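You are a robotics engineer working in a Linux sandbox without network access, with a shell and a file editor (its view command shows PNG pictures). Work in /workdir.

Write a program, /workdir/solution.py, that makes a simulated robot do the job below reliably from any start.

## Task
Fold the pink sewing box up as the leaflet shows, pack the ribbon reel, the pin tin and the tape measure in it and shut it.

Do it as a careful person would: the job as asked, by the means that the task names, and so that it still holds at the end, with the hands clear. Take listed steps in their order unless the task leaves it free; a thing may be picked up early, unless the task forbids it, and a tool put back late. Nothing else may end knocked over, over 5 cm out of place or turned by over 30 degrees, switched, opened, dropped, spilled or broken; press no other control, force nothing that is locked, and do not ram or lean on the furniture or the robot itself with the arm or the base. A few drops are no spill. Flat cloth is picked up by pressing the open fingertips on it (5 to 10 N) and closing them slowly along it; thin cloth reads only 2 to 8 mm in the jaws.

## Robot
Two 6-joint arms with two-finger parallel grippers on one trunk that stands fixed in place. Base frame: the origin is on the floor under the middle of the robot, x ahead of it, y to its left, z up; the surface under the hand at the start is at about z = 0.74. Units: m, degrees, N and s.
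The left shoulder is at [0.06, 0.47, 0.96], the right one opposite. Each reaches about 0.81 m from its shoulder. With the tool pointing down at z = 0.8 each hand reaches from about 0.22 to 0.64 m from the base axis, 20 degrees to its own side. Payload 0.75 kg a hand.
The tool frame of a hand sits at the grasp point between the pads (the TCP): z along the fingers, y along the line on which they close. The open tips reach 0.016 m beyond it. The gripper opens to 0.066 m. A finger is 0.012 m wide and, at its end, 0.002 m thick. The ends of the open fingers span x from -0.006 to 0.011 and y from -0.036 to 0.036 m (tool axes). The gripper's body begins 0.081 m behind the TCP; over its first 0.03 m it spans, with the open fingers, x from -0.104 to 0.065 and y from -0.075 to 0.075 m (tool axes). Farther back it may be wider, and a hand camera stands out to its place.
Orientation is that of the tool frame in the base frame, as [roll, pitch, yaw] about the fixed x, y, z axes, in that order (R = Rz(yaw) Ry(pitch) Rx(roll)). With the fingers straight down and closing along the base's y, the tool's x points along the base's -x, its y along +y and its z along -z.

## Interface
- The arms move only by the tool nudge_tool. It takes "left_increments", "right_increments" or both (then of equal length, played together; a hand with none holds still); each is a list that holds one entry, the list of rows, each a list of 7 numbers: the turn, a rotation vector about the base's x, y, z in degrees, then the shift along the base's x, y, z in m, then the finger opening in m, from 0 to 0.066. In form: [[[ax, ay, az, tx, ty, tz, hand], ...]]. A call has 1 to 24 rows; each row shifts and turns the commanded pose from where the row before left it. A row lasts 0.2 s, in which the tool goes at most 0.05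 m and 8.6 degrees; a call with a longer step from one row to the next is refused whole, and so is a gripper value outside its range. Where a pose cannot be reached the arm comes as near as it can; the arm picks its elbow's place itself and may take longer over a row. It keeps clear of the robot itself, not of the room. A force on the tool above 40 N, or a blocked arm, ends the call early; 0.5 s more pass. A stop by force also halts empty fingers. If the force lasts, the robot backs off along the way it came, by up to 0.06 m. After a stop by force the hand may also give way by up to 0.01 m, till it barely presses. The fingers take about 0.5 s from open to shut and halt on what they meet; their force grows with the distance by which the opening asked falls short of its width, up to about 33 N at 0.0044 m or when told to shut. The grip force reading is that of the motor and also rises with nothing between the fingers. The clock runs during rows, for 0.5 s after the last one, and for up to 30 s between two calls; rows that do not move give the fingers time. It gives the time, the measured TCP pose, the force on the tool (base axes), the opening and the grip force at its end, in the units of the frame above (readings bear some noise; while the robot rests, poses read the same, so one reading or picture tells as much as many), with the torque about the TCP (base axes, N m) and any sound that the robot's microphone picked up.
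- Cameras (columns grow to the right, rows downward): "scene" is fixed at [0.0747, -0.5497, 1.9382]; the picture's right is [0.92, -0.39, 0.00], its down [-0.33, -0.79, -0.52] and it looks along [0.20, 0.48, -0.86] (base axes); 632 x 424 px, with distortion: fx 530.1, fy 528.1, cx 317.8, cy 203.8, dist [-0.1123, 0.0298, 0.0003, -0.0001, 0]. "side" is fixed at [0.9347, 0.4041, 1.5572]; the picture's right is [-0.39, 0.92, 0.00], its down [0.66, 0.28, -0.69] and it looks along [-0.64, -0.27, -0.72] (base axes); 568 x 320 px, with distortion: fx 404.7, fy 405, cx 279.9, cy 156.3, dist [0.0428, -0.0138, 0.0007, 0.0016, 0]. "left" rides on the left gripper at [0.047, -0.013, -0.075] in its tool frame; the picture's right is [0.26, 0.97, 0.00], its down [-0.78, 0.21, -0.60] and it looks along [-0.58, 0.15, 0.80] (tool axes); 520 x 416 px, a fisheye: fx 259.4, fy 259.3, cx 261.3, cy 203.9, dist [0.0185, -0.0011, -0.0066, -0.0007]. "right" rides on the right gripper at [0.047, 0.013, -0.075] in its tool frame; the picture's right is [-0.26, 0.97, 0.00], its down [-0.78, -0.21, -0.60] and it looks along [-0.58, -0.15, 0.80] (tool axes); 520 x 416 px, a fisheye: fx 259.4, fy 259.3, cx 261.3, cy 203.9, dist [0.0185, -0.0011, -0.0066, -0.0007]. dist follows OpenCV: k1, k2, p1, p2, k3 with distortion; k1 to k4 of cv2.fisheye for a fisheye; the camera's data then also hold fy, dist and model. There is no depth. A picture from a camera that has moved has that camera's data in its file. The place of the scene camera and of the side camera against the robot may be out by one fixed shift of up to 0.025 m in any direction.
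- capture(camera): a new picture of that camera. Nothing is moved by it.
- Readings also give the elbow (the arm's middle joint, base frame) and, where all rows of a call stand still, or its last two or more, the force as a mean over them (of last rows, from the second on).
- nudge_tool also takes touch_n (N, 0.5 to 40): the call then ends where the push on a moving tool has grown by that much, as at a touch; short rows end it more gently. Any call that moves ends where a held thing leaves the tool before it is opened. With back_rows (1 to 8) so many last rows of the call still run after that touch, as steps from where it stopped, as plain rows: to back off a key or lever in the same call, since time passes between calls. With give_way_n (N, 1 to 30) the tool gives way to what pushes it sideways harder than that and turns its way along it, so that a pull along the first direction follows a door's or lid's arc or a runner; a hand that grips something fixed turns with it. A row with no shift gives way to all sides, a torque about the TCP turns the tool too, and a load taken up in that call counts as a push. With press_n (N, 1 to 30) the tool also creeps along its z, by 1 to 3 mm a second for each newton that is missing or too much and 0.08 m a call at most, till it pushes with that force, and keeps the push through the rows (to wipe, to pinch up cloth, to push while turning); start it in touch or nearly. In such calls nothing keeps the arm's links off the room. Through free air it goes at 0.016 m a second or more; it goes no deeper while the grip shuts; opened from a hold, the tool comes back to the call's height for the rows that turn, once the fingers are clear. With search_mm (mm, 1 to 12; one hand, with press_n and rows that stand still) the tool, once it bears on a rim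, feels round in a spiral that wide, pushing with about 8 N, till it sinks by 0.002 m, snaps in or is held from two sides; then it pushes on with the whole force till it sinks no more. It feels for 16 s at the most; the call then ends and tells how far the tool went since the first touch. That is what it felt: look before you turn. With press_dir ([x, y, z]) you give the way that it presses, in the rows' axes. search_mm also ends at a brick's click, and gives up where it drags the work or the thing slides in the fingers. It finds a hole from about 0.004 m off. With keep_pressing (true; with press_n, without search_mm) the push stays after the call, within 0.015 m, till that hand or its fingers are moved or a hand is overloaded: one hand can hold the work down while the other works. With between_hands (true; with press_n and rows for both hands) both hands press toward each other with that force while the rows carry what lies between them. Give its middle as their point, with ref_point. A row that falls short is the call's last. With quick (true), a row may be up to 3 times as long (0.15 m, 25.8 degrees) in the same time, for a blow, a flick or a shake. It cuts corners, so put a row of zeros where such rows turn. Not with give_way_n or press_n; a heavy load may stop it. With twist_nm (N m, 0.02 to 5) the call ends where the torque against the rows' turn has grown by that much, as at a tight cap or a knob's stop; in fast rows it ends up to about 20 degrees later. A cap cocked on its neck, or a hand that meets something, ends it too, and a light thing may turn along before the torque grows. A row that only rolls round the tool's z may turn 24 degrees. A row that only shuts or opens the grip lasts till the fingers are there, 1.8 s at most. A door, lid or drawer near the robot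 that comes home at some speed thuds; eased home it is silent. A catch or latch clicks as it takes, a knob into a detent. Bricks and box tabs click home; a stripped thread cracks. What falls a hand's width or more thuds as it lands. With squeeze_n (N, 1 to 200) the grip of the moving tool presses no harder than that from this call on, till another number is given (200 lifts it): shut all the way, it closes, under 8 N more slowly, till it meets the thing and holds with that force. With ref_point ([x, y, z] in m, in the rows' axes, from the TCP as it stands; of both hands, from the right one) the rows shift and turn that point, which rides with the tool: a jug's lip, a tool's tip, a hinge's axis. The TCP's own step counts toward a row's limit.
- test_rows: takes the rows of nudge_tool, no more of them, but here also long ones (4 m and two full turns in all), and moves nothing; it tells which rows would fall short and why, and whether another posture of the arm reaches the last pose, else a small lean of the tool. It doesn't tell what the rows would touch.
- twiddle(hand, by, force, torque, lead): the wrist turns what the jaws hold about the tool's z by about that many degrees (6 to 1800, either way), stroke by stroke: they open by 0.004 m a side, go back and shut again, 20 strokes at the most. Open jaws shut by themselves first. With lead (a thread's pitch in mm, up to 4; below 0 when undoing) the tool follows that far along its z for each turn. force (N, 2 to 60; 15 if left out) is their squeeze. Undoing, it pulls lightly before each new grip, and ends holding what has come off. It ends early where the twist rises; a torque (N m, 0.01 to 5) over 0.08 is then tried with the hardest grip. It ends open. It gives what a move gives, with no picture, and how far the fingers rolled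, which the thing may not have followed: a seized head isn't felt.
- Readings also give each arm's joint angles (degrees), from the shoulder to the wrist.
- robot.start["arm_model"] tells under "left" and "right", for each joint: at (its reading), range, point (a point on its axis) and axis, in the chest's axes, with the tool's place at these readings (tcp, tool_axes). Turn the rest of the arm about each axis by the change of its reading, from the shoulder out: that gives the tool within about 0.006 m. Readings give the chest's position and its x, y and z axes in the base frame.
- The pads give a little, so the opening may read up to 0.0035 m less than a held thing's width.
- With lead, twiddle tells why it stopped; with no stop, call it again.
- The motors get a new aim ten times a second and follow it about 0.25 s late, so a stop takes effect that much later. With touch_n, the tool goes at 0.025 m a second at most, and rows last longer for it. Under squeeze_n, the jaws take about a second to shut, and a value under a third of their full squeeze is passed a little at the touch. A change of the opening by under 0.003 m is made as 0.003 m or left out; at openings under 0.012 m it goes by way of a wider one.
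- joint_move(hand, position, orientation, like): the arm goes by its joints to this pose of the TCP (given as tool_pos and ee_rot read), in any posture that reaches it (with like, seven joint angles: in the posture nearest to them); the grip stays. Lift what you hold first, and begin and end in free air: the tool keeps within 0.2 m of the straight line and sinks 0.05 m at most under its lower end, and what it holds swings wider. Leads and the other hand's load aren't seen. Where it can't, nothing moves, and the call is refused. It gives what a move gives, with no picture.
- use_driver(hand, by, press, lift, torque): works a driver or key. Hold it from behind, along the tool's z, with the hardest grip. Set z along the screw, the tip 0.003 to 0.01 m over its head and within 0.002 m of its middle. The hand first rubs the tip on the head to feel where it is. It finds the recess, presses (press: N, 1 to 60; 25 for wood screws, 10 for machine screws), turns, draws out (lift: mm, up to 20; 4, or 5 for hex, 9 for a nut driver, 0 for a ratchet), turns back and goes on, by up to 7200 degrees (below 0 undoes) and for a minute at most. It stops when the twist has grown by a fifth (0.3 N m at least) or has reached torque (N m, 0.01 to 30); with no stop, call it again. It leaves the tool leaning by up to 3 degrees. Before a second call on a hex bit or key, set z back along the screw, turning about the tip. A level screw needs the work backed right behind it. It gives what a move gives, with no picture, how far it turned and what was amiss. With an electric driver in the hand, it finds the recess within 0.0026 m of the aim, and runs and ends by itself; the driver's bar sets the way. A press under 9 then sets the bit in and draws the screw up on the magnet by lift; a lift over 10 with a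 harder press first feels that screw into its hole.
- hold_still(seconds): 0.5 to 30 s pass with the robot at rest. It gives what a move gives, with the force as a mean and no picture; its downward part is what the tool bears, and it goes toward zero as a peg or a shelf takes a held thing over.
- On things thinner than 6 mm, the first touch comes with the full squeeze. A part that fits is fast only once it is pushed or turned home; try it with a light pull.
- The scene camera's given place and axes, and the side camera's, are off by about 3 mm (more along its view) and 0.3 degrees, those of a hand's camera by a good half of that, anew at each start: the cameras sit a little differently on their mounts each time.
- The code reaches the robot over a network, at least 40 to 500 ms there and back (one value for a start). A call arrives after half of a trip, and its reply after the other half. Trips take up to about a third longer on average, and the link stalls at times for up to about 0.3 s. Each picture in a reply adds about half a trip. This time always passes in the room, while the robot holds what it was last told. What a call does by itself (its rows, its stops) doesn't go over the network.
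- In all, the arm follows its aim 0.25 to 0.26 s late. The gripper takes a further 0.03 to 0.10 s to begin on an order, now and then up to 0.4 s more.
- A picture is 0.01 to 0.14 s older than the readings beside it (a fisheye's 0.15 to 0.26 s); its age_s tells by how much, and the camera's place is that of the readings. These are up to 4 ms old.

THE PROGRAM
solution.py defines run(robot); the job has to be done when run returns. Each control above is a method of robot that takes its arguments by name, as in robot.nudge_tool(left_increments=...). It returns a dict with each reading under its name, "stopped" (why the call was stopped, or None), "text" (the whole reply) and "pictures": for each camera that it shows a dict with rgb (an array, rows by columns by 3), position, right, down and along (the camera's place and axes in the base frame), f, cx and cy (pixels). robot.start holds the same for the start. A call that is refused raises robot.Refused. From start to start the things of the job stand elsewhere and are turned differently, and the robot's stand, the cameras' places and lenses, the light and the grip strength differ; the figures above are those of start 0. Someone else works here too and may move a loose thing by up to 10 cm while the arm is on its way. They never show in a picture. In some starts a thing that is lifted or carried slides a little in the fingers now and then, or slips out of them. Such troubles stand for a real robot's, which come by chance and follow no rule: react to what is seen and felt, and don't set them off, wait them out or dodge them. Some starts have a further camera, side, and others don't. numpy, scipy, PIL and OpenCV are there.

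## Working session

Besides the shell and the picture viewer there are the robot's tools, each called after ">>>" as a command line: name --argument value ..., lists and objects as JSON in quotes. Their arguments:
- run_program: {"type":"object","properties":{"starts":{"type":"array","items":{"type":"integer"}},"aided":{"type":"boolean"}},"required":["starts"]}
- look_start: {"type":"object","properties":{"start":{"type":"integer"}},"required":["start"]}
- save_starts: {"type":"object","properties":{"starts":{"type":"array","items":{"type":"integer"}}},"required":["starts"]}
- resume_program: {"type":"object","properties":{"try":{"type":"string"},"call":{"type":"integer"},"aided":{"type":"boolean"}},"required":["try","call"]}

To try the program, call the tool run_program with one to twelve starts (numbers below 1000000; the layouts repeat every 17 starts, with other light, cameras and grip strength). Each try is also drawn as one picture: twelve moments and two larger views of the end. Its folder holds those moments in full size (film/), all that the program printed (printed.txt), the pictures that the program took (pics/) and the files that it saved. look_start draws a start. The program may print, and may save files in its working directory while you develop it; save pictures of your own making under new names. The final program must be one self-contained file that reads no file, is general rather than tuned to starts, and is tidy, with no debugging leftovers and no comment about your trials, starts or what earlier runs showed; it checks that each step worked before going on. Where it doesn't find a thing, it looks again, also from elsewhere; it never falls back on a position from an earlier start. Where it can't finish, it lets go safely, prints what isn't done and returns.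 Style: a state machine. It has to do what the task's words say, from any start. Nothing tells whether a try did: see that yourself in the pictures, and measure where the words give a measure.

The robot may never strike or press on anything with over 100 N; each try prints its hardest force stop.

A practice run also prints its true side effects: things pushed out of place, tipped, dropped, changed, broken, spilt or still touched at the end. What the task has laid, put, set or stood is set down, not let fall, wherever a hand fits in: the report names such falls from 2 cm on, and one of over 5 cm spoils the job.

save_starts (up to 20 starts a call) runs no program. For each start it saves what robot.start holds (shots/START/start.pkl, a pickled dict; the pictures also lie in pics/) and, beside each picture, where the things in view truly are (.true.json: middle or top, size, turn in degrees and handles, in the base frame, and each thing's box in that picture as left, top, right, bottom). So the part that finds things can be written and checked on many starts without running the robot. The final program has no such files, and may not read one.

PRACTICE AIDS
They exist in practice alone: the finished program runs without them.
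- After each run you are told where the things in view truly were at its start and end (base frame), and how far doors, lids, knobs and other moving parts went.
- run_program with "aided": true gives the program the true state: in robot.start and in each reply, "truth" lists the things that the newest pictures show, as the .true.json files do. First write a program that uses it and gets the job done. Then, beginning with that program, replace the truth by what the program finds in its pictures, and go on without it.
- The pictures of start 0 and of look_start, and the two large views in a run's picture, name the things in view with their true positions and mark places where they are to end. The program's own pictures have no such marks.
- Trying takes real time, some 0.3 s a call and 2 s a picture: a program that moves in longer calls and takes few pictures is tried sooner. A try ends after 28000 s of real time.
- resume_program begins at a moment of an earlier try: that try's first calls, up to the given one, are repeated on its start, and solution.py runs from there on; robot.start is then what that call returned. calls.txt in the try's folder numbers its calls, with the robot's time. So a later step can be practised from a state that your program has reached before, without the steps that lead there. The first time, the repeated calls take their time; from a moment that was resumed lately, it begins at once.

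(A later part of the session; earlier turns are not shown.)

```bash
cd /workdir && cat src/c_bench.py
```

```text
# ---------------------------------------------------------------- what all steps share

WORLD = Box((0, 0, 0))
CLEAR = TABLE + 0.1
SIDE_HEIGHT = 49.5
FREE_AHEAD = 0.215  # from the middle of the blank, as it is found, toward the leaflet


class Bench:
    """The robot, what it knows of the things on the table, and its basic moves."""

    def __init__(self, robot):
        self.rig = Rig(robot)
        self.arms, self.cameras = self.rig.arms, Cameras(self.rig)
        self.box, self.places, self.homes, self.packed = None, {}, {}, []
        self.touch = dict.fromkeys(HANDS, 3.0)  # the height (mm) that a hand reads when it is on the table
        self.busy = set()

    def move(self, hand, *ways, **options):
        self.rig.move({hand: list(ways)}, **options)

    def go(self, hand, *ways, **options):
        self.rig.go({hand: list(ways)}, **options)

    def tips(self, hand, y=0, x=0):
        place, tool = self.arms[hand].pose()
        return self.box.local(place + tool @ [x, y, 0] * MM)

    def room(self, hand, other_hand=None, skip=()):
        """The room that is left by the other hand's poses and by all things but those to skip."""
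        if other_hand is None:
            other_hand = [self.arms[name].waypoint() for name in self.busy - {hand}]
        things = np.vstack([self.box.cloud(skip)] + [
            footprint(name, place, TABLE + (TRAY_RIM if name == 'tray' else TRAY_FLOOR + NOTION_HEIGHT))
            for name, place in self.places.items() if name not in skip])
        return Room(self.arms[hand], things[things[:, 2] > TABLE + 0.008], other_hand, self.homes['box'][0] + FREE_AHEAD)

    def route(self, hand, way, lowest=CLEAR):
        return self.room(hand, [self.arms[OTHER[hand]].waypoint()]).route(way, lowest)

    def arrive(self, hand, way, lowest=CLEAR):
        self.go(hand, *self.route(hand, way, lowest), step=0.04, turn=8)

    def travel(self, goals):
        """Takes the hands that are not yet there to their goals, with no great precision."""
        def away(way, here):
            return length(way['p'] - here['p']) + abs(way['gap'] - here['gap']) + length(way['R'] - here['R']) / 10

        ways = {hand: self.route(hand, way, CLEAR + 0.03)[:2] for hand, way in goals.items()
                if away(way, self.arms[hand].waypoint()) > 0.02}
        if ways:
            self.rig.move(ways, step=0.045, turn=8, still=1)

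    def parking(self, hand):
        side = MIRROR[hand]
        place = [0.38, self.box.place[1] + 0.3, TABLE + 0.27] if hand == 'left' else [0.38, -0.27, TABLE + 0.22]
        return dict(p=np.array(place), R=WORLD.leaning(8, -110 * side), gap=OPEN)

    def park(self, *hands):
        self.travel({hand: self.parking(hand) for hand in hands})

    def vantage(self, hand, target, azimuth=180, distance=0.36):
        """A pose from which the hand's camera, on the side of that azimuth, sees the target past the fingers."""
        side = MIRROR[hand]

        def pose(tilt, lean, reach):
            tool = self.box.leaning(tilt, lean, azimuth - lean)
            camera = target - reach * tool @ [-0.265, -0.066 * side, 0.96]
            return dict(p=camera - tool @ [0.047, 0.013 * side, -0.091], R=tool, gap=OPEN)

        lean = bearing(*(SHOULDER[hand] - target)[:2]) - self.box.place[2]
        options = [(0.2 * tilt + 100 * less, tilt, lean, distance - less)
                   for tilt in range(0, 41, 5) for less in (0, 0.03, 0.06)]
        return pose(*self.room(hand).choose(options, lambda *option: [pose(*option)]))

    def views(self, hands=HANDS):
        fixed = [name for name, pose in self.cameras.fixed.items() if pose]
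        return [self.cameras.view(name) for name in (*hands, *fixed)]

    def measure(self, views, expect):
        """The best fit of the box, trying other angles too for the creases that were just worked."""
        guess = self.box.folded(expect)
        free = {name: 12 if name in expect else 4 for name in PANELS if name in expect or abs(guess.angles[name]) > 4}
        best = self.cameras.outline.fit(views, guess, free, (0.008, 0.008, 3))
        if best.share < 0.7:
            moved = self.cameras.outline.fit(views, find_box(views, guess, 0.12, 30)[1], free, (0.008, 0.008, 3))
            best = max(best, moved, key=lambda fit: fit.merit)
        for name, angle in expect.items():
            others = [angle - 15, angle + 15] + [self.box.angles[name]] * (abs(self.box.angles[name] - angle) > 30)
            fits = [self.cameras.outline.fit(views, best.box.folded({name: other}), free, (0.003, 0.003, 1))
                    for other in others]
            best = max(best, *fits, key=lambda fit: fit.merit)
        return best

    def look(self, expect=None):
        """Measures the box's place and creases from above, if need be from several sides."""
        expect = expect or {}
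        guess = self.box.folded(expect)
        lid_up = 20 < guess.angles['back'] + guess.angles['lid'] < 90
        target = guess.on('lid', 0, 215) if lid_up else guess.at(0, 0, 20)
        for azimuth in (100, 150, 180) if lid_up else (180, 140, 100):
            goals = {hand: self.parking(hand) for hand in ('right',) if hand not in self.busy}
            self.travel(goals)
            self.travel({'left': self.vantage('left', target, azimuth)})
            fit = self.measure(self.views(), expect)
            if fit.share > 0.55 and fit.found > 80:
                self.box = fit.box
                return
        raise Fault('the box was not made out')

    def glance(self, hand):
        """Follows a small move of the box, with the hands where they are."""
        fit = self.cameras.outline.fit(self.views([hand]), self.box, {}, (0.005, 0.005, 2))
        if fit.share < 0.45 or length(fit.box.origin - self.box.origin) > 0.015:
            raise Fault('the box has moved')
        self.box = fit.box

    def hold_down(self, hand, spots, gap, other_hand, newtons):
        """Presses the box on the table at one of the spots, out of the way of the other hand's poses."""
        def pose(u, v, tilt, azimuth):
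            return tip_at(self.box.at(u, v, CARD), self.box.leaning(tilt, azimuth), 0, 6 * (tilt > 0), gap=gap)

        options = [(2 * rank + 0.08 * abs(tilt - 20) + 0.04 * abs(turn), *spot, tilt, self.box.toward(hand) + turn)
                   for rank, spot in enumerate(spots) for tilt in range(0, 55, 6) for turn in range(-60, 61, 15)]
        way, arm = pose(*self.room(hand, other_hand).choose(options, lambda *option: [pose(*option)])), self.arms[hand]
        self.arrive(hand, shifted(way, 0.014 * UP))
        self.busy.add(hand)
        self.move(hand, dict(way, step=0.005), dict(force=-3 * UP), still=1)
        arm.aim = arm.solve(np.array([*way['p'][:2], arm.pose()[0][2] - MM]), way['R'])
        self.move(hand, dict(force=-newtons * UP, rows=2), still=1)
        self.glance(hand)

    def tow(self, hand, path):
        """Presses the fingertips on what lies under them and drags it along."""
        way = path[-1]['p'] - path[0]['p']
        force = 5 * way / max(length(way), 0.005) - 10 * UP
        self.move(hand, dict(path[0], step=0.005), still=1)
        if self.arms[hand].error()[2] > 0.011:
            raise Fault('something is in the way of the fingers')
        self.move(hand, dict(force=-10 * UP, rows=3), *[dict(way, force=force, step=0.01) for way in path[1:]],
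                  dict(force=-5 * UP), turn=2, still=1)
        self.lift_off(hand)

    def lift_off(self, hand):
        here = self.arms[hand].waypoint()
        self.move(hand, dict(force=SLACK, rows=2), shifted(here, 0.02 * UP, step=0.008), raised(here, CLEAR))
        self.busy.discard(hand)

    def grip_card(self, hand):
        self.move(hand, dict(gap=0, rows=3), still=2)
        if self.rig.opening(hand) < 0.001:
            raise Fault(f'the {hand} hand missed the card')

    def on_front_wall(self, tilt, u, v, z, out=0, **more):
        """Waypoint of the right hand astride the front wall, its wrist leaning out from the box."""
        tool = about(self.box.axes[:, 0], out) @ self.box.leaning(tilt, 180)
        return tip_at(self.box.at(u, v, z + self.touch['right']), tool, 0, 6, **more)

    def steady(self):
        """The right hand takes hold of the finished front wall."""
        if 'right' in self.busy:
            return
        self.park('left')
        options = [(0.1 * abs(tilt - 15) + 0.05 * abs(u), tilt, u, -93.5) for tilt in range(0, 51, 5) for u in (0, -25)]
        spot = self.room('right', skip=FRONT + both('front ear')).choose(
            options, lambda *spot: [self.on_front_wall(*spot, 20, gap=0.03)])
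        self.arrive('right', self.on_front_wall(*spot, 65, gap=0.04))
        self.go('right', self.on_front_wall(*spot, 20), step=0.012)
        self.busy.add('right')
        self.grip_card('right')
        self.move('right', dict(force=-8 * UP, rows=2))

    def let_go(self, hand):
        """Opens the hand, draws it back along its fingers and takes it up."""
        arm = self.arms[hand]
        arm.aim = arm.q
        here = dict(arm.waypoint(), gap=max(arm.gap, self.rig.opening(hand) + 0.02), force=SLACK)
        back = shifted(here, -0.035 * here['R'][:, 2], step=0.012)
        self.move(hand, dict(here, rows=3), back, raised(back, CLEAR), squeeze_n=200)
        self.busy.discard(hand)


class Edge:
    """One fingertip of an open hand at an edge of the card. s is mm outward from the edge, z is mm up."""

    def __init__(self, bench, hand, spots, azimuth, out, track, skip=()):
        """Picks a spot and an attitude, leaning out by about out, in which the hand can follow the track."""
        self.bench, self.hand, self.azimuth = bench, hand, azimuth
        self.bias = np.zeros(2)

        def poses(*stance):
            self.stance = stance
            return [self.at(s, z) for s, z in track]

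        options = [(rank + 0.4 * abs(lean - out) + 0.5 * max(12 - lean, 0) + 0.06 * abs(tilt - 20), spot, lean, tilt, side)
                   for rank, spot in enumerate(spots) for lean in out + np.array([8, 0, -4, -8, -12])
                   for tilt in range(0, 53, 4) for side in (90, -90)]
        self.poses = poses(*bench.room(hand, skip=skip).choose(options, poses))

    @property
    def outward(self):
        return self.bench.box.axes @ heading(self.azimuth)

    def fingertip(self):
        _, out, tilt, side = self.stance
        tool = about(np.cross(UP, self.outward), out) @ self.bench.box.leaning(tilt, self.azimuth + side)
        return tool, OPEN / 2 / MM * np.sign(tool[:, 1] @ self.outward), 6 * (tilt > 0)

    def at(self, s, z, **more):
        point = self.bench.box.at(*self.stance[0], z + self.bias[1]) + (s + self.bias[0]) * MM * self.outward
        return tip_at(point, *self.fingertip(), gap=OPEN, **more)

    def now(self):
        u, v, z = self.bench.tips(self.hand, *self.fingertip()[1:]) - [*self.stance[0], 0]
        return np.array([heading(self.azimuth)[:2] @ [u, v], z]) - self.bias

    def push(self, angle, inward, onward):
        return -inward * self.outward + onward * (cos(angle) * UP - sin(angle) * self.outward)

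    def arc(self, width, angle, radius, inward, onward=0, **more):
        """The fingertip at that radius on the back of a panel of that width which stands at the angle."""
        s, z = radius * cos(angle) + CARD / 2 * sin(angle) - width, radius * sin(angle) + CARD / 2 * (1 - cos(angle))
        return self.at(s, z, force=self.push(angle, inward, onward), **more)

    def ramp(self, width, angle, depth, inward, **more):
        """The panel's edge lying on the finger's face, that far from its tip."""
        out = self.stance[1]
        s, z = width * (cos(angle) - 1) - depth * sin(out), CARD / 2 + width * sin(angle) - depth * cos(out)
        return self.at(s, z, force=self.push(angle, inward, 1.5), **more)

    def move(self, *ways, brace=None):
        """With brace, the hand that holds the box leans against the push with so many newtons."""
        ways, other = {self.hand: list(ways)}, OTHER[self.hand]
        if brace is not None:
            ways[other] = [dict(force=brace * self.outward + self.bench.arms[other].force[2] * UP, rows=3)]
        self.bench.rig.move(ways, still=1)

    def land(self):
        """Sets the fingertip on the table beside the edge and notes the height that it reads there."""
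        self.bench.arrive(self.hand, self.at(10, 14))
        self.bench.move(self.hand, self.at(10, -3, step=0.004), still=2)
        if self.now()[1] > 11:
            raise Fault('the fingertip did not get down to the table')
        self.bias[1] = self.bench.touch[self.hand] = self.now()[1]

    def bear_on(self, newtons):
        """Pushes on the cut edge, hard enough to lift it by friction."""
        self.move(self.at(10, 0, force=-2 * UP), self.at(0, 0, step=0.003),
                  self.at(0, 0, force=-newtons * self.outward - UP, rows=3), brace=0.6 * newtons)
        self.bias[0] += self.now()[0]
```

```bash
cd /workdir && sed -n 1,380p src/d_job.py
```

```text
# ---------------------------------------------------------------- the steps

EDGE_HAND = {FAR: 'left', NEAR: 'right'}
EAR_GOAL = {'back ear': 85, 'front ear': 74}
# Where each notion goes in the box, and the azimuth toward which the hand then leans.
BERTHS = {'ribbon reel': (43, -20, 195), 'pin tin': (-34, -25, 185), 'tape measure': (-10, 38, 235)}
CLOSED_FINGERS = np.array([(x * (6 + 21 * min(z / 57, 1)), y * (2 + 24 * min(z / 57, 1)), -z)
                           for z in range(0, 60, 2) for x in (-1, 1) for y in (-1, 0, 1)])


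class Job(Bench):
    """Each state of the machine is a method. Card springs back, so creases are folded well past their goal."""

    def __init__(self, robot):
        super().__init__(robot)
        self.tries, self.done = Counter(), set()
        self.goal = self.carried = None

    def calibrate(self):
        """Finds the flat blank and looks at it from several poses with both hands."""
        cameras = self.cameras = Cameras(self.rig)
        match, self.box = find_box([cameras.view(name) for name in cameras.fixed], Box((0.42, 0.15, 0)), 0.24, 50)
        ahead = np.clip(self.box.place[0], 0.38, 0.44) - 0.4
        tour = {'left': [(0.36, 0.30, 0.24, 5, 120, -10), (0.36, 0.24, 0.16, 35, 110, 0),
                         (0.36, 0.18, 0.18, 25, 150, 50), (0.38, 0.28, 0.18, 20, 90, 170)],
                'right': [(0.36, -0.10, 0.22, 20, -120, 0), (0.36, -0.06, 0.14, 35, -115, -55),
                          (0.36, -0.16, 0.16, 35, -100, 30), (0.33, -0.20, 0.26, 10, -130, -10)]}
        aside = np.clip(self.box.place[1] - 0.13, 0, 0.1)
        for number, stops in enumerate(zip(*tour.values())):
            self.rig.move({hand: [dict(p=np.array([x + ahead, y + aside, TABLE + z]), R=WORLD.leaning(*lean), gap=OPEN)]
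                           for hand, (x, y, z, *lean) in zip(tour, stops)}, step=0.04, turn=8, still=2)
            if number == 0:
                match, self.box = find_box([cameras.view(name) for name in (*HANDS, *cameras.fixed)], self.box, 0.15, 30)
                if match < 0.4:
                    raise Fault('the flat box was not found')
            for hand in HANDS:
                self.box = cameras.sight(hand, self.box)
        if not cameras.agree():
            raise Fault('the views of the flat box do not agree')
        self.homes['box'] = self.box.place
        self.park(*HANDS)
        cameras.settle_fixed(self.box)

    def seek(self, names, middle, reach):
        """Looks for things round a place with the right hand, from other places too if it must."""
        missing = list(names)
        for aside, azimuth in (((0, 0), 200), ((0.08, 0.05), 240), ((-0.06, -0.06), 160), ((0, 0.15), 240)):
            target = np.array([*np.clip(middle[:2] + aside, (0.3, -0.45), (0.56, 0.12)), TABLE])
            self.travel({'right': self.vantage('right', target, azimuth - self.box.place[2], 0.33)})
            views = self.views(['right'])
            found = {name: find_thing(name, views, middle, reach) for name in missing}
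            self.places.update({name: place for name, place in found.items() if place is not None})
            missing = [name for name in missing if found[name] is None]
            if not missing:
                return
        raise Fault(f'not found: {", ".join(missing)}')

    def survey(self):
        """Finds the notions and the tray that they lie on."""
        self.seek(NOTIONS, np.array([0.43, -0.25]), 0.26)
        self.seek(['tray'], np.mean([self.places[name] for name in NOTIONS], axis=0), 0.06)
        self.homes['tray'] = self.places['tray']

    def station(self, step, *details):
        """Where both arms can work on the box in a step, and how many mm it needs free in front of its middle.

        The box keeps to the stretch of table where it was found.
        """
        x = self.homes['box'][0]
        if step in ('crease', 'side'):
            return np.array([np.clip(0.375, x - 0.04, x + (0.015 if details == (FAR,) else 0.06)), 0.125, 10]), 212
        if step in ('ears', 'front', 'knee') and ('wrap',) not in self.done:
            return np.array([np.clip(0.385, x - 0.09, max(x + 0.012, 0.36)), 0.135, 3]), 228
        return np.array([np.clip(0.395, x - 0.08, x + 0.035), 0.05, 15]), 160

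    def crowding(self, place, front, tray):
        """How far the box would have to give way to the tray."""
        points = footprint('tray', tray)
        for shift in np.arange(0, 0.25, 0.005):
            u, v, _ = np.abs(Box(place + [0, shift, 0]).local(points)).T
            if not ((u < 100) & (v < front) | (u < 155) & (v < front - 55)).any():
                break
        return np.array([0, shift, 0])

    def drag(self):
        """Drags the tray to its goal under the open fingertips of the right hand."""
        riding = ['tray'] + [name for name in NOTIONS if name not in self.packed]
        self.seek(riding, self.places['tray'], 0.15)
        tray, change = Box(self.places['tray']), (self.goal - self.places['tray']) * [1, 1, 0]

        def pose(v, tilt, turn):
            return tip_at(tray.at(0, v, TRAY_FLOOR / MM), tray.leaning(tilt, tray.toward('right') + turn),
                          0, 6 * (tilt > 0), gap=OPEN)

        options = [(0.05 * abs(v) + 0.1 * tilt + 0.01 * abs(turn), v, tilt, turn)
                   for v in (0, -42, 42, -85, 85) for tilt in (0, 10, 20, 30) for turn in range(-90, 91, 15)]
        way = pose(*self.room('right', skip=['tray']).choose(
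            options, lambda *option: [pose(*option), shifted(pose(*option), change + 0.04 * UP)]))
        self.arrive('right', shifted(way, 0.03 * UP))
        self.tow('right', [way, shifted(way, change)])
        self.seek(riding, tray.place + change, 0.15)

    def clear(self):
        """Pushes the shut box off the place where the tray belongs."""
        way = (self.goal - self.box.place)[1] / MM + 8

        def pose(tilt, v):
            return tip_at(self.box.at(0, v - 98, 22), self.box.leaning(tilt, -90), 0, -6, gap=OPEN)

        tilt, = self.room('right', skip=[*PANELS.keys() - {'base'}, *NOTIONS]).choose(
            [(0.1 * tilt, tilt) for tilt in range(28, 53, 4)], lambda tilt: [pose(tilt, -15), pose(tilt, way)])
        self.arrive('right', pose(tilt, -15))
        self.move('right', pose(tilt, way), pose(tilt, way - 20), step=0.008)
        self.box = self.box.moved([*self.box.at(0, way, 0)[:2], self.box.place[2]])
        self.places = {'tray': self.places['tray']}
        self.look()

    def slide(self):
        """Drags the box to its goal under the open fingertips of the left hand."""
        box, change = self.box, self.goal - self.box.place
        end = box.moved(self.goal)
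        spots = [(0, 0)] + [spot for spot in ((0, -60), (30, 200), (30, 290))
                            if abs(change[2]) > 6 and min(box.at(*spot, 0)[0], end.at(*spot, 0)[0]) > 0.27]

        def pose(spot, tilt, turn, part):
            there = box.moved(box.place + part * change)
            lean = bearing(*(SHOULDER['left'] - box.at(*spot, 0))[:2]) - box.place[2] + turn
            return tip_at(there.at(*spot, CARD), there.leaning(tilt, lean), 0, 6 * (tilt > 0), gap=0.06)

        options = [(20 - 100 * length(end.at(*spot, 0) - box.at(*spot, 0)) + 0.1 * tilt + 0.04 * abs(turn), spot, tilt, turn)
                   for spot in spots for tilt in range(0, 46, 5) for turn in range(-60, 61, 15)]
        stance = self.room('left', skip=PANELS.keys() - {'base'}).choose(
            options, lambda *stance: [pose(*stance, part) for part in (0, 1)])
        self.park('right')
        self.arrive('left', shifted(pose(*stance, 0), 0.014 * UP))
        self.glance('left')
        self.tow('left', [pose(*stance, part) for part in np.linspace(0, 1, 5)])
        self.box = end
        self.look()

    def side_edge(self, k, track):
        self.park(EDGE_HAND[k])
        return Edge(self, EDGE_HAND[k], [(141 * k, v * k) for v in (20, 40, 60)], 90 - 90 * k, 16, track,
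                    [(name, k) for name in ('side', 'front ear', 'back ear')])

    def crease(self, k):
        """Lifts edge k while the opposite side is held down. That side then stands a little off the table."""
        width = 232.5
        edge = self.side_edge(k, [(10, 0), (-28, 110)])
        self.hold_down(OTHER[edge.hand], [(-110 * k, edge.stance[0][1])], 0.008, edge.poses, 20)
        edge.land()
        edge.bear_on(8)
        edge.move(*[edge.arc(width, angle, width, 8, step=0.005) for angle in (3, 7, 12)],
                  *[edge.arc(width, angle, width, 8, step=0.008) for angle in (16, 20, 24, 28)], dict(rows=8))
        edge.move(*[edge.arc(width, angle, width, 4, step=0.015) for angle in (22, 15, 8)],
                  edge.at(10, 28, force=SLACK), edge.at(10, 110), brace=0)
        self.lift_off(OTHER[edge.hand])
        self.look({('side', -k): 8})

    def side(self, k):
        """Slips a fingertip under a side and folds it over."""
        width, begin = SIDE_HEIGHT, self.box.angles['side', k]
        edge = self.side_edge(k, [(10, 0), (-45, 38), (-84, 18), (-23, 120)])
        spots = [(-k * u, -k * v) for u, v in ((0, 50), (25, 50), (25, 65), (45, 65))]
        self.hold_down(OTHER[edge.hand], spots, 0.04, edge.poses, 20)
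        if begin < 45:
            edge.land()
            edge.move(edge.at(10, 0, force=-2 * UP), edge.at(-5, 0, step=0.003, force=-3 * edge.outward - UP), brace=3.5)
            edge.move(*[edge.arc(width, *stop, step=0.005) for stop in ((15, 42, 7, 2), (30, 40, 7, 4), (45, 38, 5, 4))])
        else:
            self.arrive(edge.hand, edge.arc(width, begin - 25, 45, 0))
        edge.move(*[edge.arc(width, angle, 36, inward, 4, step=0.007)
                    for angle, inward in ((60, 3), (75, 1), (90, 0), (110, 0), (125, 0), (135, 0))], brace=2)
        for angle in range(141, 157, 3):
            s, z = edge.now()
            if bearing(s + width, z - CARD / 2) > 141.5:
                break
            edge.move(edge.arc(width, angle, 38, 0, 6, step=0.004), dict(rows=2))
        self.rig.wait(7)
        edge.move(*[edge.arc(width, angle, 38, 0, step=0.012) for angle in (140, 125, 100, 75, 60)],
                  edge.at(-23, 70), edge.at(-23, 110), brace=0)
        self.lift_off(OTHER[edge.hand])
        self.box = self.box.folded({('front ear', k): -8, ('back ear', k): -8})
        self.look({('side', k): 84})

    def on_ear(self, ear, tool, angle, **more):
        """Waypoint with the closed fingertips against the back of an ear that stands at the angle."""
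        k, end, side = ear[1], np.sign(PANELS[ear][2][1]), PANELS[ear][0]
        box = self.box.folded({side: self.box.angles[side] - 3 * (angle > 90), ear: angle})
        axes = box.frame(ear)[1]
        fingers = CLOSED_FINGERS @ tool.T @ axes
        depth = fingers[(k * fingers[:, 0] < 17) & (end * fingers[:, 1] < 17), 2].max()
        return dict(p=box.on(ear, 121.5 * k, 133.2 * end, 0) - depth * MM * axes[:, 2], R=tool, gap=0, **more)

    def ears(self, kind):
        """Sweeps the two ears at one end of the box inward."""
        hand, end = ('left', 1) if kind == 'back ear' else ('right', -1)
        furthest = (150 if hand == 'left' else 142) + 6 * (self.tries['ears', kind] > 1)
        ears = [ear for ear in both(kind) if self.box.angles[ear] < EAR_GOAL[kind]]
        tools, poses = {}, []
        self.park(hand)
        for ear in ears:
            def sweep(*lean):
                return [self.on_ear(ear, self.box.leaning(*lean), angle)
                        for angle in (self.box.angles[ear] - 15, 60, furthest)]

            options = [(0.1 * abs(tilt - 12) + 0.02 * abs(turn) + 0.01 * abs(roll), tilt, self.box.toward(hand) + turn, roll)
                       for tilt in range(0, 51, 5) for turn in range(-60, 61, 15) for roll in (0, 45, -45)]
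            poses += sweep(*self.room(hand, skip=[ear, PANELS[ear][0]]).choose(options, sweep))
            tools[ear] = poses[-1]['R']
        held = OTHER[hand] in self.busy
        if not held:
            spots = [(u, -end * v) for u, v in ((0, 45), (0, 60), (20, 45), (-20, 45), (0, 30), (-20, 75))]
            self.hold_down(OTHER[hand], spots, 0.04, poses, 14)
        for ear, tool in tools.items():
            begin = self.box.angles[ear]
            self.arrive(hand, self.on_ear(ear, tool, begin - 15))
            self.move(hand, *[self.on_ear(ear, tool, angle) for angle in np.linspace(begin, furthest, 11)], step=0.012)
            self.rig.wait(6)
            back = [self.on_ear(ear, tool, angle) for angle in np.linspace(furthest, 55, 5)]
            self.move(hand, *back, raised(back[-1], CLEAR))
        if not held:
            self.lift_off(OTHER[hand])
        self.look(dict.fromkeys(ears, 88))

    def square(self, k):
        """Pinches a side that leans out and sets it upright."""
        side = ('side', k)
        begin = self.box.angles[side]

        def pose(v, tilt, flip, angle, back=0, **more):
            return self.box.folded({side: angle}).pinch(side, 116 * k, v, -90 - k * (90 - tilt), flip, back, **more)

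        options = [(0.1 * abs(tilt - 15) + 0.02 * abs(v), v, tilt, flip)
                   for v in (0, -30, 30) for tilt in range(0, 36, 5) for flip in (1, -1)]
        grip = self.room('left', skip=[side]).choose(options, lambda *grip: [pose(*grip, a, gap=0.035) for a in (begin, 96)])
        self.arrive('left', pose(*grip, begin, 40, gap=0.035))
        self.move('left', pose(*grip, begin), step=0.012)
        self.grip_card('left')
        self.move('left', pose(*grip, 96, force=-4 * UP, rows=3), still=3)
        self.move('left', pose(*grip, 88, force=SLACK), dict(gap=0.035, rows=3), pose(*grip, 88, 40))
        self.look({side: 86})

    def front(self):
        """Creases the front wall, slips a finger under its edge and lifts it upright."""
        width = 104
        self.park('right')
        edge = Edge(self, 'right', [(0, -200.5), (-15, -200.5)], -90, 24, [(10, 0), (-20, 60), (-118, 88)],
                    FRONT + both('front ear'))
        self.hold_down('left', [(0, 20), (0, 40), (0, 60)], 0.04, edge.poses, 20)
        edge.land()
        if self.box.angles['front'] < 6:
            edge.bear_on(10)
            edge.move(*[edge.arc(width, angle, width, 10, step=0.004) for angle in (5, 10, 15, 18)], dict(rows=6))
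            edge.move(*[edge.arc(width, angle, width, 3, step=0.012) for angle in (14, 10)],
                      edge.at(14, 14, force=SLACK), edge.at(12, 0, force=-2 * UP, step=0.005), brace=2)
        edge.move(edge.at(-3, 0, step=0.003, force=-3 * edge.outward - UP))
        edge.move(*[edge.ramp(width, *stop, step=0.005) for stop in ((12, 7, 4), (22, 10, 4), (35, 14, 3))],
                  *[edge.ramp(width, *stop, step=0.01) for stop in ((50, 16, 2), (70, 16, 1), (95, 16, 0))], dict(rows=10))
        edge.move(*[edge.ramp(width, angle, 16, 0, step=0.02) for angle in (75, 55, 35)],
                  edge.at(0, 60, force=SLACK), brace=0)
        self.lift_off('left')
        self.look({'front': 46, 'top': 7})

    def knee(self):
        """Pinches the inner wall and bends it against the front wall, which creases the wall top."""
        spot = self.box.local(self.box.on('inner', 0, -185))
        low = np.degrees(np.arcsin(np.clip((spot[2] - 40) / 49.2, 0.3, 0.9)))
        path = [(low, 90 - low), (25, 80), (12, 100), (6, 112)]

        def bent(front, bend):
            return self.box.folded({'front': front, 'top': 0.85 * bend, 'inner': 0.15 * bend})

        def pose(u, tilt, flip, shift, front, bend, back=0, **more):
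            way = bent(front, bend).pinch('inner', u, -185, 90 - tilt, flip, back, **more)
            return shifted(way, shift * MM * self.box.axes[:, 1])

        level = spot[1] - self.box.local(bent(*path[0]).on('inner', 0, -185))[1]
        options = [(0.1 * tilt + 0.1 * abs(u - 0.4 * tilt) + 0.2 * extra, u, tilt, flip, level + extra)
                   for u in (-10, 0, 10) for tilt in range(0, 36, 5) for flip in (1, -1) for extra in (0, 8, 15)]
        grip = self.room('left', skip=FRONT).choose(
            options, lambda *grip: [pose(*grip, *path[0], 25, gap=0.06)] + [pose(*grip, *stop, gap=0) for stop in path])
        self.arrive('left', pose(*grip, *path[0], 25, gap=0.06))
        self.move('left', pose(*grip, *path[0]), step=0.01)
        self.grip_card('left')
        self.move('left', *[pose(*grip, *stop, force=-6 * UP) for stop in path[1:]], dict(rows=12), step=0.008, turn=4)
        self.move('left', pose(*grip, 14, 92, force=SLACK), pose(*grip, 28, 60), dict(gap=0.04, rows=3),
                  pose(*grip, 28, 60, 30))
        self.box = self.box.moved([*self.box.at(0, grip[3], 0)[:2], self.box.place[2]])
        self.look({'front': 28, 'top': 50, 'inner': 6})

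    def wrap(self):
        """Folds the front wall over the ears between the open fingers, and presses the tabs into their slots."""
        def pose(flattest, tilt, u, angle, height, out, gap, **more):
            spot = self.box.local(self.box.folded({'front': angle}).on('front', u, -96.5 - height, 0))
            way = self.on_front_wall(tilt, *spot, min(out, flattest), gap=gap * MM, **more)
            across = way['R'][:, 1]
            return shifted(way, gap / 2 * MM * across * np.sign(across @ self.box.axes[:, 1]))

        # The front wall's angle, the outer fingertip's way up it, the hand's lean and the gap.
        astride = [(15, 72, 55, 44), (22, 50, 55, 44), (35, 41, 55, 44)]
        upright = [(55, 39, 55, 44), (72, 39, 55, 46), (86, 39, 52, 56)]
        over = [(86, 39, 38, 46), (86, 39, 15, 37), (86, 37, 2, 34), (87, 30, 2, 32)]
        down = [(89, 20, 2, 30), (90, 7, 2, 30)]

        def poses(*stance):
            return [pose(*stance, *stop) for stop in astride + upright + over + down]

        options = [(0.3 * (55 - flattest) + 0.1 * abs(tilt - 15) + 0.05 * abs(u), flattest, tilt, u)
                   for flattest in (55, 51, 47) for tilt in range(0, 41, 5) for u in (0, -20)]
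        stance = self.room('right', skip=FRONT + both('front ear')).choose(options, poses)
        self.hold_down('left', [(0, 55), (0, 70), (20, 70), (0, 82)], 0.03, poses(*stance), 16)
        first, inward = pose(*stance, *astride[0]), self.box.axes[:, 1]
        self.arrive('right', shifted(first, -0.02 * first['R'][:, 2]))
        for part, force in ((astride, SLACK), (upright, 3 * inward), (over, inward - 6 * UP), (down, inward - 6 * UP)):
            self.move('right', *[pose(*stance, *stop, force=force) for stop in part], step=0.007, turn=4, still=2)
            if part is over and self.arms['right'].error()[2] > 0.014:
                raise Fault('the inner wall did not turn over')
        self.clench(*stance[1:], pose(*stance, *down[-1], force=-3 * UP, step=0.004))
        self.press_tabs(*stance[1:])
        self.lift_off('left')
        self.box = self.box.folded(dict.fromkeys(FRONT + both('side') + both('front ear'), 90))
        self.look()

    def clench(self, tilt, u, low):
        """Squeezes the inner wall against the front wall at its foot."""
        for attempt in range(5):
            if attempt:
                self.move('right', dict(gap=0.03, rows=2), low, still=1)
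            for newtons in (4, 7, 10):
                if self.tips('right', 0, 6)[2] - self.touch['right'] > 11:
                    self.move('right', dict(afresh=True, force=-newtons * UP), still=2)
            z = self.tips('right', 0, 6)[2] - self.touch['right']
            self.move('right', self.on_front_wall(tilt, u, -90, z, 2, gap=0.012, rows=3, force=SLACK), dict(gap=0), still=4)
            if 0.006 < self.rig.opening('right') < 0.0098:
                return
            if self.rig.opening('right') > 0.0135:
                self.move('right', self.on_front_wall(tilt, u, -91, z, 9), turn=2, still=3)
        raise Fault('the inner wall did not come home')

    def press_tabs(self, tilt, u):
        """Slides a light pinch down the wall until the tabs click, and keeps hold of the wall."""
        spot = tilt, u, self.tips('right', 0, 6)[1]
        for squeeze in (12, 16, 9, 20):
            self.move('right', dict(gap=0.02, rows=2, force=SLACK), self.on_front_wall(*spot, 24), still=1, squeeze_n=200)
            self.grip_card('right')
            self.move('right', dict(gap=0, rows=3, force=-4 * UP), self.on_front_wall(*spot, 5, force=-16 * UP),
                      step=0.003, still=5, squeeze_n=squeeze)
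            if self.rig.clicks:
                break
        self.move('right', dict(gap=0.025, rows=2, force=SLACK), squeeze_n=200)
        self.go('right', self.on_front_wall(*spot, 18))
        self.busy.add('right')
        self.grip_card('right')
        self.move('right', dict(force=-8 * UP, rows=2))

    def back(self):
        """Tips the box so that a finger gets under the flap, and lifts lid and back wall upright."""
        width = 274
        self.steady()
        edge = Edge(self, 'left', [(0, 370.5), (25, 370.5), (50, 370.5)], 90, 36,
                    [(15, 22), (-26, 22), (-80, 195), (-280, 255)], LID)
        (place, tool), pivot = self.arms['right'].pose(), self.box.at(0, -98, 0)
        tip = about(self.box.axes[:, 0], 7.5)
        self.move('right', dict(p=pivot + tip @ (place - pivot), R=tip @ tool, force=-3 * UP), turn=3, still=1)
        self.arrive('left', edge.at(14, 22), CLEAR + 0.04)
        edge.move(edge.at(-26, 22, step=0.01))
        self.rig.move({'left': [edge.ramp(width, angle, 20, 2, rows=3) for angle in (18, 24, 30)],
                       'right': [dict(p=place, R=tool, rows=7, force=-8 * UP)]})
        edge.move(*[edge.ramp(width, angle, 20, 1) for angle in np.linspace(40, 106, 8)], dict(rows=18))
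        edge.move(*[edge.ramp(width, angle, 20, 0, step=0.035) for angle in (90, 75, 60, 45)],
                  edge.at(-55, 185, force=SLACK), edge.at(-70, 280))
        self.look({'back': 39, 'lid': 8})

    def wing(self, k):
        """Pinches a wing of the lid and twists it over, with a second grip if one cannot go all the way."""
        wing, slant, furthest = ('wing', k), 36, 151
        self.steady()
        angles = self.box.angles
        begin = angles[wing]
```

```bash
cd /workdir && sed -n 380,720p src/d_job.py
```

```text
        begin = angles[wing]

        def pose(turn, flip, angle, lift=0, back=0, **more):
            box = self.box.folded({wing: angle, 'back': angles['back'] + lift})
            return box.pinch(wing, 114 * k, 296, -90 - k * turn, flip, back, **more)

        def twist(turn, flip, lift, first, last, **more):
            """The lid is lifted meanwhile, so that the wrist need not pass through its straight posture."""
            return [pose(turn, flip, angle, lift * np.clip((angle - begin) / 20, 0, 1), **more)
                    for angle in np.linspace(first, last, int(abs(last - first) / 16) + 2)]

        def poses(turn, flip, lift):
            return ([pose(turn, flip, begin, 0, back, gap=0.05) for back in (35, 0)]
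                    + twist(turn, flip, lift, begin, 100, gap=0.01) + twist(slant, flip, lift, 55, furthest, gap=0.01))

        options = [(2 * (turn < slant) + 0.2 * (slant - turn) + 0.2 * abs(lift), turn, flip, lift)
                   for turn in range(0, slant + 1, 6) for flip in (1, -1) for lift in (0, 6, -6, 12, -12)]
        turn, flip, lift = self.room('left', skip=LID).choose(options, poses)
        self.arrive('left', pose(turn, flip, begin, 0, 35, gap=0.05))
        self.go('left', pose(turn, flip, begin), step=0.015)
        self.grip_card('left')
        if turn < slant:
            self.move('left', *twist(turn, flip, lift, begin, 100), turn=7)
            self.go('left', pose(turn, flip, 80, lift), pose(turn, flip, 55), dict(gap=0.022, rows=2), pose(slant, flip, 55))
            self.grip_card('left')
            begin = 55
        self.move('left', *twist(slant, flip, lift, begin, 130), *twist(slant, flip, lift, 140, furthest, rows=4), turn=7)
        self.rig.wait(5)
        self.move('left', *twist(slant, flip, lift, furthest, 100), pose(slant, flip, 88),
                  dict(gap=0.02, rows=3), pose(slant, flip, 88, 0, 40), turn=8)
        self.look({wing: 86, 'flap': angles['flap'] - 5})

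    def flap(self):
        """Pinches the flap and twists it over. It stays short of square, so that its spring holds the lid shut."""
        self.steady()
        angles, furthest = self.box.angles, 122

        def pose(flip, lowest, angle, part, back=0, **more):
            box = self.box.folded({'flap': angle, 'back': angles['back'] + part * (lowest - angles['back']),
                                   'lid': angles['lid'] + 3 * part})
            return box.pinch('flap', 0, 354, -90, flip, back, **more)

        def twist(*grip, **more):
            return [pose(*grip, angles['flap'] + part * (furthest - angles['flap']), part, **more)
                    for part in np.linspace(0, 1, 9)]

        options = [(0.1 * abs(lowest - 22) + (flip > 0), flip, lowest) for lowest in range(10, 40, 4) for flip in (1, -1)]
        grip = self.room('left', skip=LID).choose(
            options, lambda *grip: [pose(*grip, angles['flap'], 0, 35, gap=0.05)] + twist(*grip, gap=0.01)[::2])
        self.arrive('left', pose(*grip, angles['flap'], 0, 35, gap=0.05))
        self.go('left', twist(*grip)[0], step=0.015)
        self.grip_card('left')
        self.move('left', *twist(*grip), dict(rows=15), turn=7)
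        self.move('left', pose(*grip, 98, 0.5), pose(*grip, 72, 0), dict(gap=0.02, rows=3), pose(*grip, 72, 0, 35), turn=8)
        self.look({'flap': 70, 'back': angles['back']})

    def plan_carry(self, name):
        """The grasp of a notion, the place in the box that it goes to, and the hand's pose there."""
        place, width = self.places[name], NOTIONS[name]
        inside = np.abs(self.box.local(np.array([*place[:2], TABLE]))).max() < 90
        on_tray = np.linalg.norm(footprint('tray', self.places['tray'])[:, :2] - place[:2], axis=1).min() < 0.01
        floor = CARD * MM if inside else TRAY_FLOOR * on_tray
        height = (5 + 0.7 * self.touch['right']) * MM
        others = cKDTree(np.reshape([point[:2] for other in self.packed
                                     for point in footprint(other, self.places[other])], (-1, 2)))
        toward = bearing(*(SHOULDER['right'][:2] - place[:2]))
        round_one = len(THINGS[name][2]) == 1
        leans = toward + np.arange(-90, 91, 30) if round_one else place[2] + np.array([0, 180])

        def grasp(lean, tilt):
            return dict(p=np.array([*place[:2], TABLE + floor + height]), R=WORLD.leaning(tilt, lean), gap=OPEN)

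        def drop(u, v, lean, tilt):
            return dict(p=self.box.at(u, v, CARD) + height * UP, R=self.box.leaning(tilt, lean), gap=width + 0.01)

        def berth(u, v, lean):
            return np.array([*self.box.at(u, v, 0)[:2], self.box.place[2] + lean])

        def fits(*spot):
            """Whether it lies clear there of the other notions and of the way of the wings and the flap."""
            points = footprint(name, berth(*spot))
            u, v, _ = self.box.local(points).T
            return np.abs(u).max() < 76 and -58 < v.min() and v.max() < 80 and others.query(points[:, :2])[0].min() > 0.008

        def poses(lean, tilt, *spot):
            return [shifted(way, rise * UP) for way in (drop(*spot, tilt), grasp(lean, tilt)) for rise in (0, 0.065)]

        spots = [(5 * (owner != name) + 0.15 * np.hypot(du, dv) + 0.04 * abs(turn), u + du, v + dv, facing + turn)
                 for owner, (u, v, facing) in BERTHS.items()
                 for du in (0, -6, 6) for dv in (0, -6, 8) for turn in range(-45, 31, 15)]
        options = [(cost + 0.1 * abs(tilt - 12) + 1 - cos(lean - toward), lean, tilt, *spot)
                   for cost, *spot in spots if fits(*spot) for tilt in range(0, 37, 4) for lean in leans]
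        lean, tilt, *spot = self.room('right', skip=[name, 'tray']).choose(options, poses, 7)
        return grasp(lean, tilt), berth(*spot), drop(*spot, tilt)

    def pack(self, name):
        """Takes a notion and sets it down in the box."""
        width = NOTIONS[name]
        if 'right' in self.busy:
            self.let_go('right')
        self.park('left')
        self.seek([name], self.places[name], 0.14 if self.tries['pack', name] == 1 else 0.4)
        for _ in range(4):
            self.arrive('right', shifted(self.plan_carry(name)[0], 0.06 * UP))
            before, seen = self.places[name], find_thing(name, self.views(['right']), self.places[name], 0.12)
            if seen is None:
                raise Fault(f'the {name} is not where it was')
            self.places[name] = seen
            if length(seen[:2] - before[:2]) < 0.012:
                break
        grasp, berth, drop = self.plan_carry(name)
        self.go('right', shifted(grasp, 0.025 * UP), step=0.015)
        self.move('right', grasp, step=0.006, still=1)
        if self.arms['right'].error()[2] > 0.007:
            raise Fault(f'the fingers did not get down beside the {name}')
        self.move('right', dict(gap=0), still=2, squeeze_n=22)

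        def check_grip():
            if not -0.008 < self.rig.opening('right') - width < 0.008:
                raise Fault(f'the {name} is not in the hand')

        check_grip()
        self.carried = grasp = dict(grasp, gap=0)
        drop = dict(drop, gap=0)
        self.move('right', shifted(grasp, 0.012 * UP, step=0.006), shifted(grasp, 0.035 * UP), step=0.012, laden=True)
        check_grip()
        arm, path = self.arms['right'], []
        postures = np.linspace(*[arm.solve(way['p'] + 0.05 * UP, way['R']) for way in (grasp, drop)], 16)
        for q, place in zip(postures, np.linspace(grasp['p'], drop['p'], 16)):
            place[2] = drop['p'][2] + np.interp(np.abs(self.box.local(place)).max(), [165, 215], [0.066, 0.036])
            path.append(dict(p=place, R=arm.pose(q)[1]))
        self.move('right', *path, laden=True)
        self.carried = drop
        self.go('right', shifted(drop, 0.012 * UP), step=0.015, laden=True)
        self.move('right', shifted(drop, -0.002 * UP, force=-2 * UP), step=0.004, still=2, laden=True)
        check_grip()
        self.move('right', dict(gap=width + 0.01, force=SLACK), still=2, squeeze_n=200)
        self.carried, self.places[name] = None, berth
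        self.lift_off('right')
        seen = find_thing(name, self.views(['right']), berth, 0.03)
        if seen is not None:
            self.places[name] = seen
        if seen is None or length(seen[:2] - berth[:2]) > 0.02:
            raise Fault(f'the {name} is not in its place')
        self.packed.append(name)

    def athwart(self, out, tilt):
        """Attitude that closes along v, the wrist leaning out toward the lid's side and tilted toward the robot."""
        return about(-self.box.axes[:, 0], out) @ self.box.leaning(tilt, 180)

    def shut(self):
        """The left hand pushes the lid over while the right one bears on the front wall."""
        if 'right' in self.busy:
            self.let_go('right')
        self.look()
        spring, ajar = self.box.angles['lid'], 66
        begin = self.box.angles['back'] + spring

        def push(u, out, tilt, angle, **more):
            back = min(angle - spring, 90)
            box = self.box.folded({'back': back, 'lid': angle - back})
            if angle < 113 - out:
                point = box.on('lid', u, 329, 0) - 0.025 * box.axes @ [0, sin(out - 23), cos(out - 23)]
            else:
                point = box.on('lid', u, np.interp(angle, [100, 150], [304, 246]), 0)
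            return tip_at(point + 0.002 * box.axes[:, 1], self.athwart(out, tilt), 0, 6 * (tilt > 0), gap=0, **more)

        def pushes(*stance):
            return [push(*stance, angle) for angle in (begin - 8, max(begin, 90), max(begin, 120), 90 + ajar)]

        def stop(u, out, tilt):
            point = self.box.at(u, -92.5, 53 + self.touch['right'])
            return tip_at(point, self.athwart(-out, tilt), 0, 6 * (tilt > 0), gap=0)

        options = [(0.2 * abs(out - 42) + 0.05 * abs(tilt - 15) + 0.03 * u, u, out, tilt)
                   for u in (0, 20, 40) for out in (36, 42, 48) for tilt in range(0, 41, 5)]
        stance = self.room('left', skip=LID).choose(options, pushes)
        options = [(0.2 * abs(out - 48) + 0.03 * abs(tilt - 10) - 0.03 * u, u, out, tilt)
                   for u in (0, -20) for out in (44, 48, 52) for tilt in range(0, 41, 5)]
        way = stop(*self.room('right', pushes(*stance)[2:], FRONT + both('front ear')).choose(
            options, lambda *option: [stop(*option)]))
        behind = self.box.axes[:, 1]
        self.arrive('left', shifted(push(*stance, begin - 3), 0.03 * behind))
        self.arrive('right', shifted(way, 0.012 * UP))
        self.move('right', dict(way, step=0.004), dict(force=-14 * UP, rows=2), still=1)
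        self.move('left', *[push(*stance, angle) for angle in np.linspace(begin - 3, 90 + ajar, 24)], step=0.015, still=1)
        if length(self.arms['left'].error()) > 0.01:
            raise Fault('the wings did not go in')
        self.box = self.box.folded({'back': 90, 'lid': ajar})
        self.tuck(stance[2])
        self.box = self.box.folded({'lid': 90, 'flap': 90})
        self.look({'lid': 90})

    def tuck(self, left_tilt):
        """The right hand takes the lid's front corner between its fingers, bends the flap in and presses it home."""
        box, behind, lift = self.box, self.box.axes[:, 1], self.touch['right'] * MM * UP
        ajar = box.angles['lid']

        def on_lid(lid):
            return box.folded({'lid': lid}).on('lid', 0, 307, -0.5) + lift

        def on_flap(lid, flap):
            return box.folded({'lid': lid, 'flap': flap}).on('flap', 0, 354, 0) + lift

        def wide(tilt, lid, **more):
            tool = self.athwart(-16, tilt)
            return tip_at(on_lid(lid), tool, OPEN / 2 / MM * np.sign(tool[:, 1] @ behind), 6 * (tilt > 0), gap=OPEN, **more)

        def span(tilt, upper, lower, **more):
            tool = self.athwart(-bearing((upper - lower) @ behind, upper[2] - lower[2]), tilt)
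            return tip_at((upper + lower) / 2, tool, 0, 6 * (tilt > 0), gap=length(upper - lower), **more)

        def backstop(v, z):
            return tip_at(box.at(0, v, z), self.athwart(22, left_tilt), 0, 6 * (left_tilt > 0))

        tilt, = self.room('right', [self.arms['left'].waypoint()], LID).choose(
            [(0.05 * tilt, tilt) for tilt in range(0, 51, 5)],
            lambda tilt: [shifted(wide(tilt, ajar - 8), -0.05 * behind), wide(tilt, ajar - 8), wide(tilt, ajar + 4)])
        here, ready = self.arms['right'].waypoint(), wide(tilt, ajar - 5)
        self.move('right', dict(force=SLACK, rows=2), shifted(here, -0.05 * here['R'][:, 2]),
                  shifted(ready, 0.02 * UP - 0.05 * behind), shifted(ready, 0.01 * UP), ready,
                  wide(tilt, ajar + 4, step=0.008), still=1)
        self.go('left', shifted(self.arms['left'].waypoint(), 0.025 * UP), backstop(130, 80), backstop(125, 32),
                dict(backstop(101, 32), step=0.008))
        bends = [span(tilt, on_lid(ajar + 4), on_flap(ajar + 4, flap), force=newtons * behind)
                 for flap, newtons in ((box.angles['flap'], 0), (88, 2), (108, 4))]
        self.rig.move({'right': bends, 'left': [dict(force=-4 * behind, rows=8)]}, step=0.005, turn=4, still=1)
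        self.move('right', *[span(tilt, on_lid(lid), on_flap(lid, 108)) for lid in (74, 78, 82.5)], step=0.006, still=1)
        outside = box.at(0, -108, 56) + lift
        self.rig.move({'right': [span(tilt, on_lid(83), outside, force=SLACK, rows=3),
                                 span(tilt, on_lid(90), outside, force=-6 * UP, step=0.004), dict(force=-12 * UP, rows=2)],
                       'left': [dict(force=SLACK, rows=3)]}, still=15)
        self.move('left', backstop(125, 40))
        self.lift_off('right')

    def recover(self):
        """Sets down what is carried, takes both hands off the work and looks at it afresh."""
        carried, self.carried = self.carried, None
        if carried and self.rig.opening('right') > 0.01:
            self.move('right', *self.route('right', carried)[:2], dict(carried, step=0.008))
        for hand in HANDS:
            self.let_go(hand)
        if ('calibrate',) in self.done:
            self.look({name: self.box.angles[name] for name in ('front', 'top', 'back', 'lid')})


# ---------------------------------------------------------------- the state machine

MOST_TRIES = {'slide': 14, 'recover': 12, 'pack': 6}


def next_step(job):
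    """The first step of the leaflet that is still to do, judged by what was last seen; None when all are done."""
    def wanting(state, angle, needed, wished):
        """Whether a crease falls short: of what is needed, or after one try of what is wished."""
        return angle < needed or angle < wished and job.tries[state] < 2

    for state in (('calibrate',), ('survey',)):
        if state not in job.done:
            return state
    angles = job.box.angles
    if ('wrap',) not in job.done:
        for k in (NEAR, FAR):
            if ('crease', k) not in job.done:
                return 'crease', k
        for k in (FAR, NEAR):
            if angles['front ear', k] < 50 and angles['back ear', k] < 50 and wanting(('side', k), angles['side', k], 70, 80):
                return 'side', k
        for kind, goal in EAR_GOAL.items():
            if angles['front'] < 15 and wanting(('ears', kind), min(angles[ear] for ear in both(kind)), 65, goal):
                return 'ears', kind
        for k in (FAR, NEAR):
            if angles['front'] < 15 and angles['side', k] < 82 and not job.tries['square', k]:
                return 'square', k
        if angles['top'] + angles['inner'] < 35:
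            return ('knee',) if angles['front'] > 28 else ('front',)
        return ('wrap',)
    if angles['back'] + angles['lid'] < 28:
        if wanting(('ears', 'back ear'), min(angles[ear] for ear in both('back ear')), 78, EAR_GOAL['back ear']):
            return 'ears', 'back ear'
        return ('back',)
    if angles['back'] + angles['lid'] < 80:
        for k in (FAR, NEAR):
            if angles['flap'] < 30 and wanting(('wing', k), angles['wing', k], 70, 80):
                return 'wing', k
        if angles['flap'] < 45:
            return ('flap',)
    for name in NOTIONS:
        if name not in job.packed:
            return 'pack', name
    return ('shut',) if angles['back'] + angles['lid'] < 175 else None


def next_state(job):
    """The next step, or first a move of the tray or the box that makes room for it; last, the tray goes back."""
    state = next_step(job)
    if ('survey',) not in job.done:
        return state
    tray, home = job.places['tray'], job.homes['tray']
    if state is None:
        if length((tray - home)[:2]) < 0.02 or ('drag',) not in job.done:
            return None
        shift = job.crowding(job.box.place, 102, home)
        job.goal = job.box.place + shift if shift.any() else home
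        return ('clear',) if shift.any() else ('drag',)
    if ('wrap',) in job.done:
        return state
    shift = np.max([job.crowding(*job.station(step), tray) for step in ('side', 'front', 'wrap')], axis=0)
    if shift[1] > 0.032:
        job.goal = tray - shift + [0, 0.01, 0]
        return ('drag',)
    place, front = job.station(*state)
    job.goal = place + job.crowding(place, front, tray)
    miss = job.goal - job.box.place
    return ('slide',) if length(miss[:2]) > 0.014 or abs(miss[2]) > 4 else state


def run(robot):
    job = Job(robot)
    state = next_state(job)
    while state is not None:
        step, *details = state
        job.tries[state] += 1
        if job.tries[state] > MOST_TRIES.get(step, 4):
            print('Not finished. The first step that is not done:', *next_step(job))
            return
        try:
            getattr(job, step)(*details)
            job.done.add(state)
            state = next_state(job)
        except Fault as fault:
            print(f'{step}: {fault}')
            state = ('recover',)
    print('The box is folded, packed and shut.')
```

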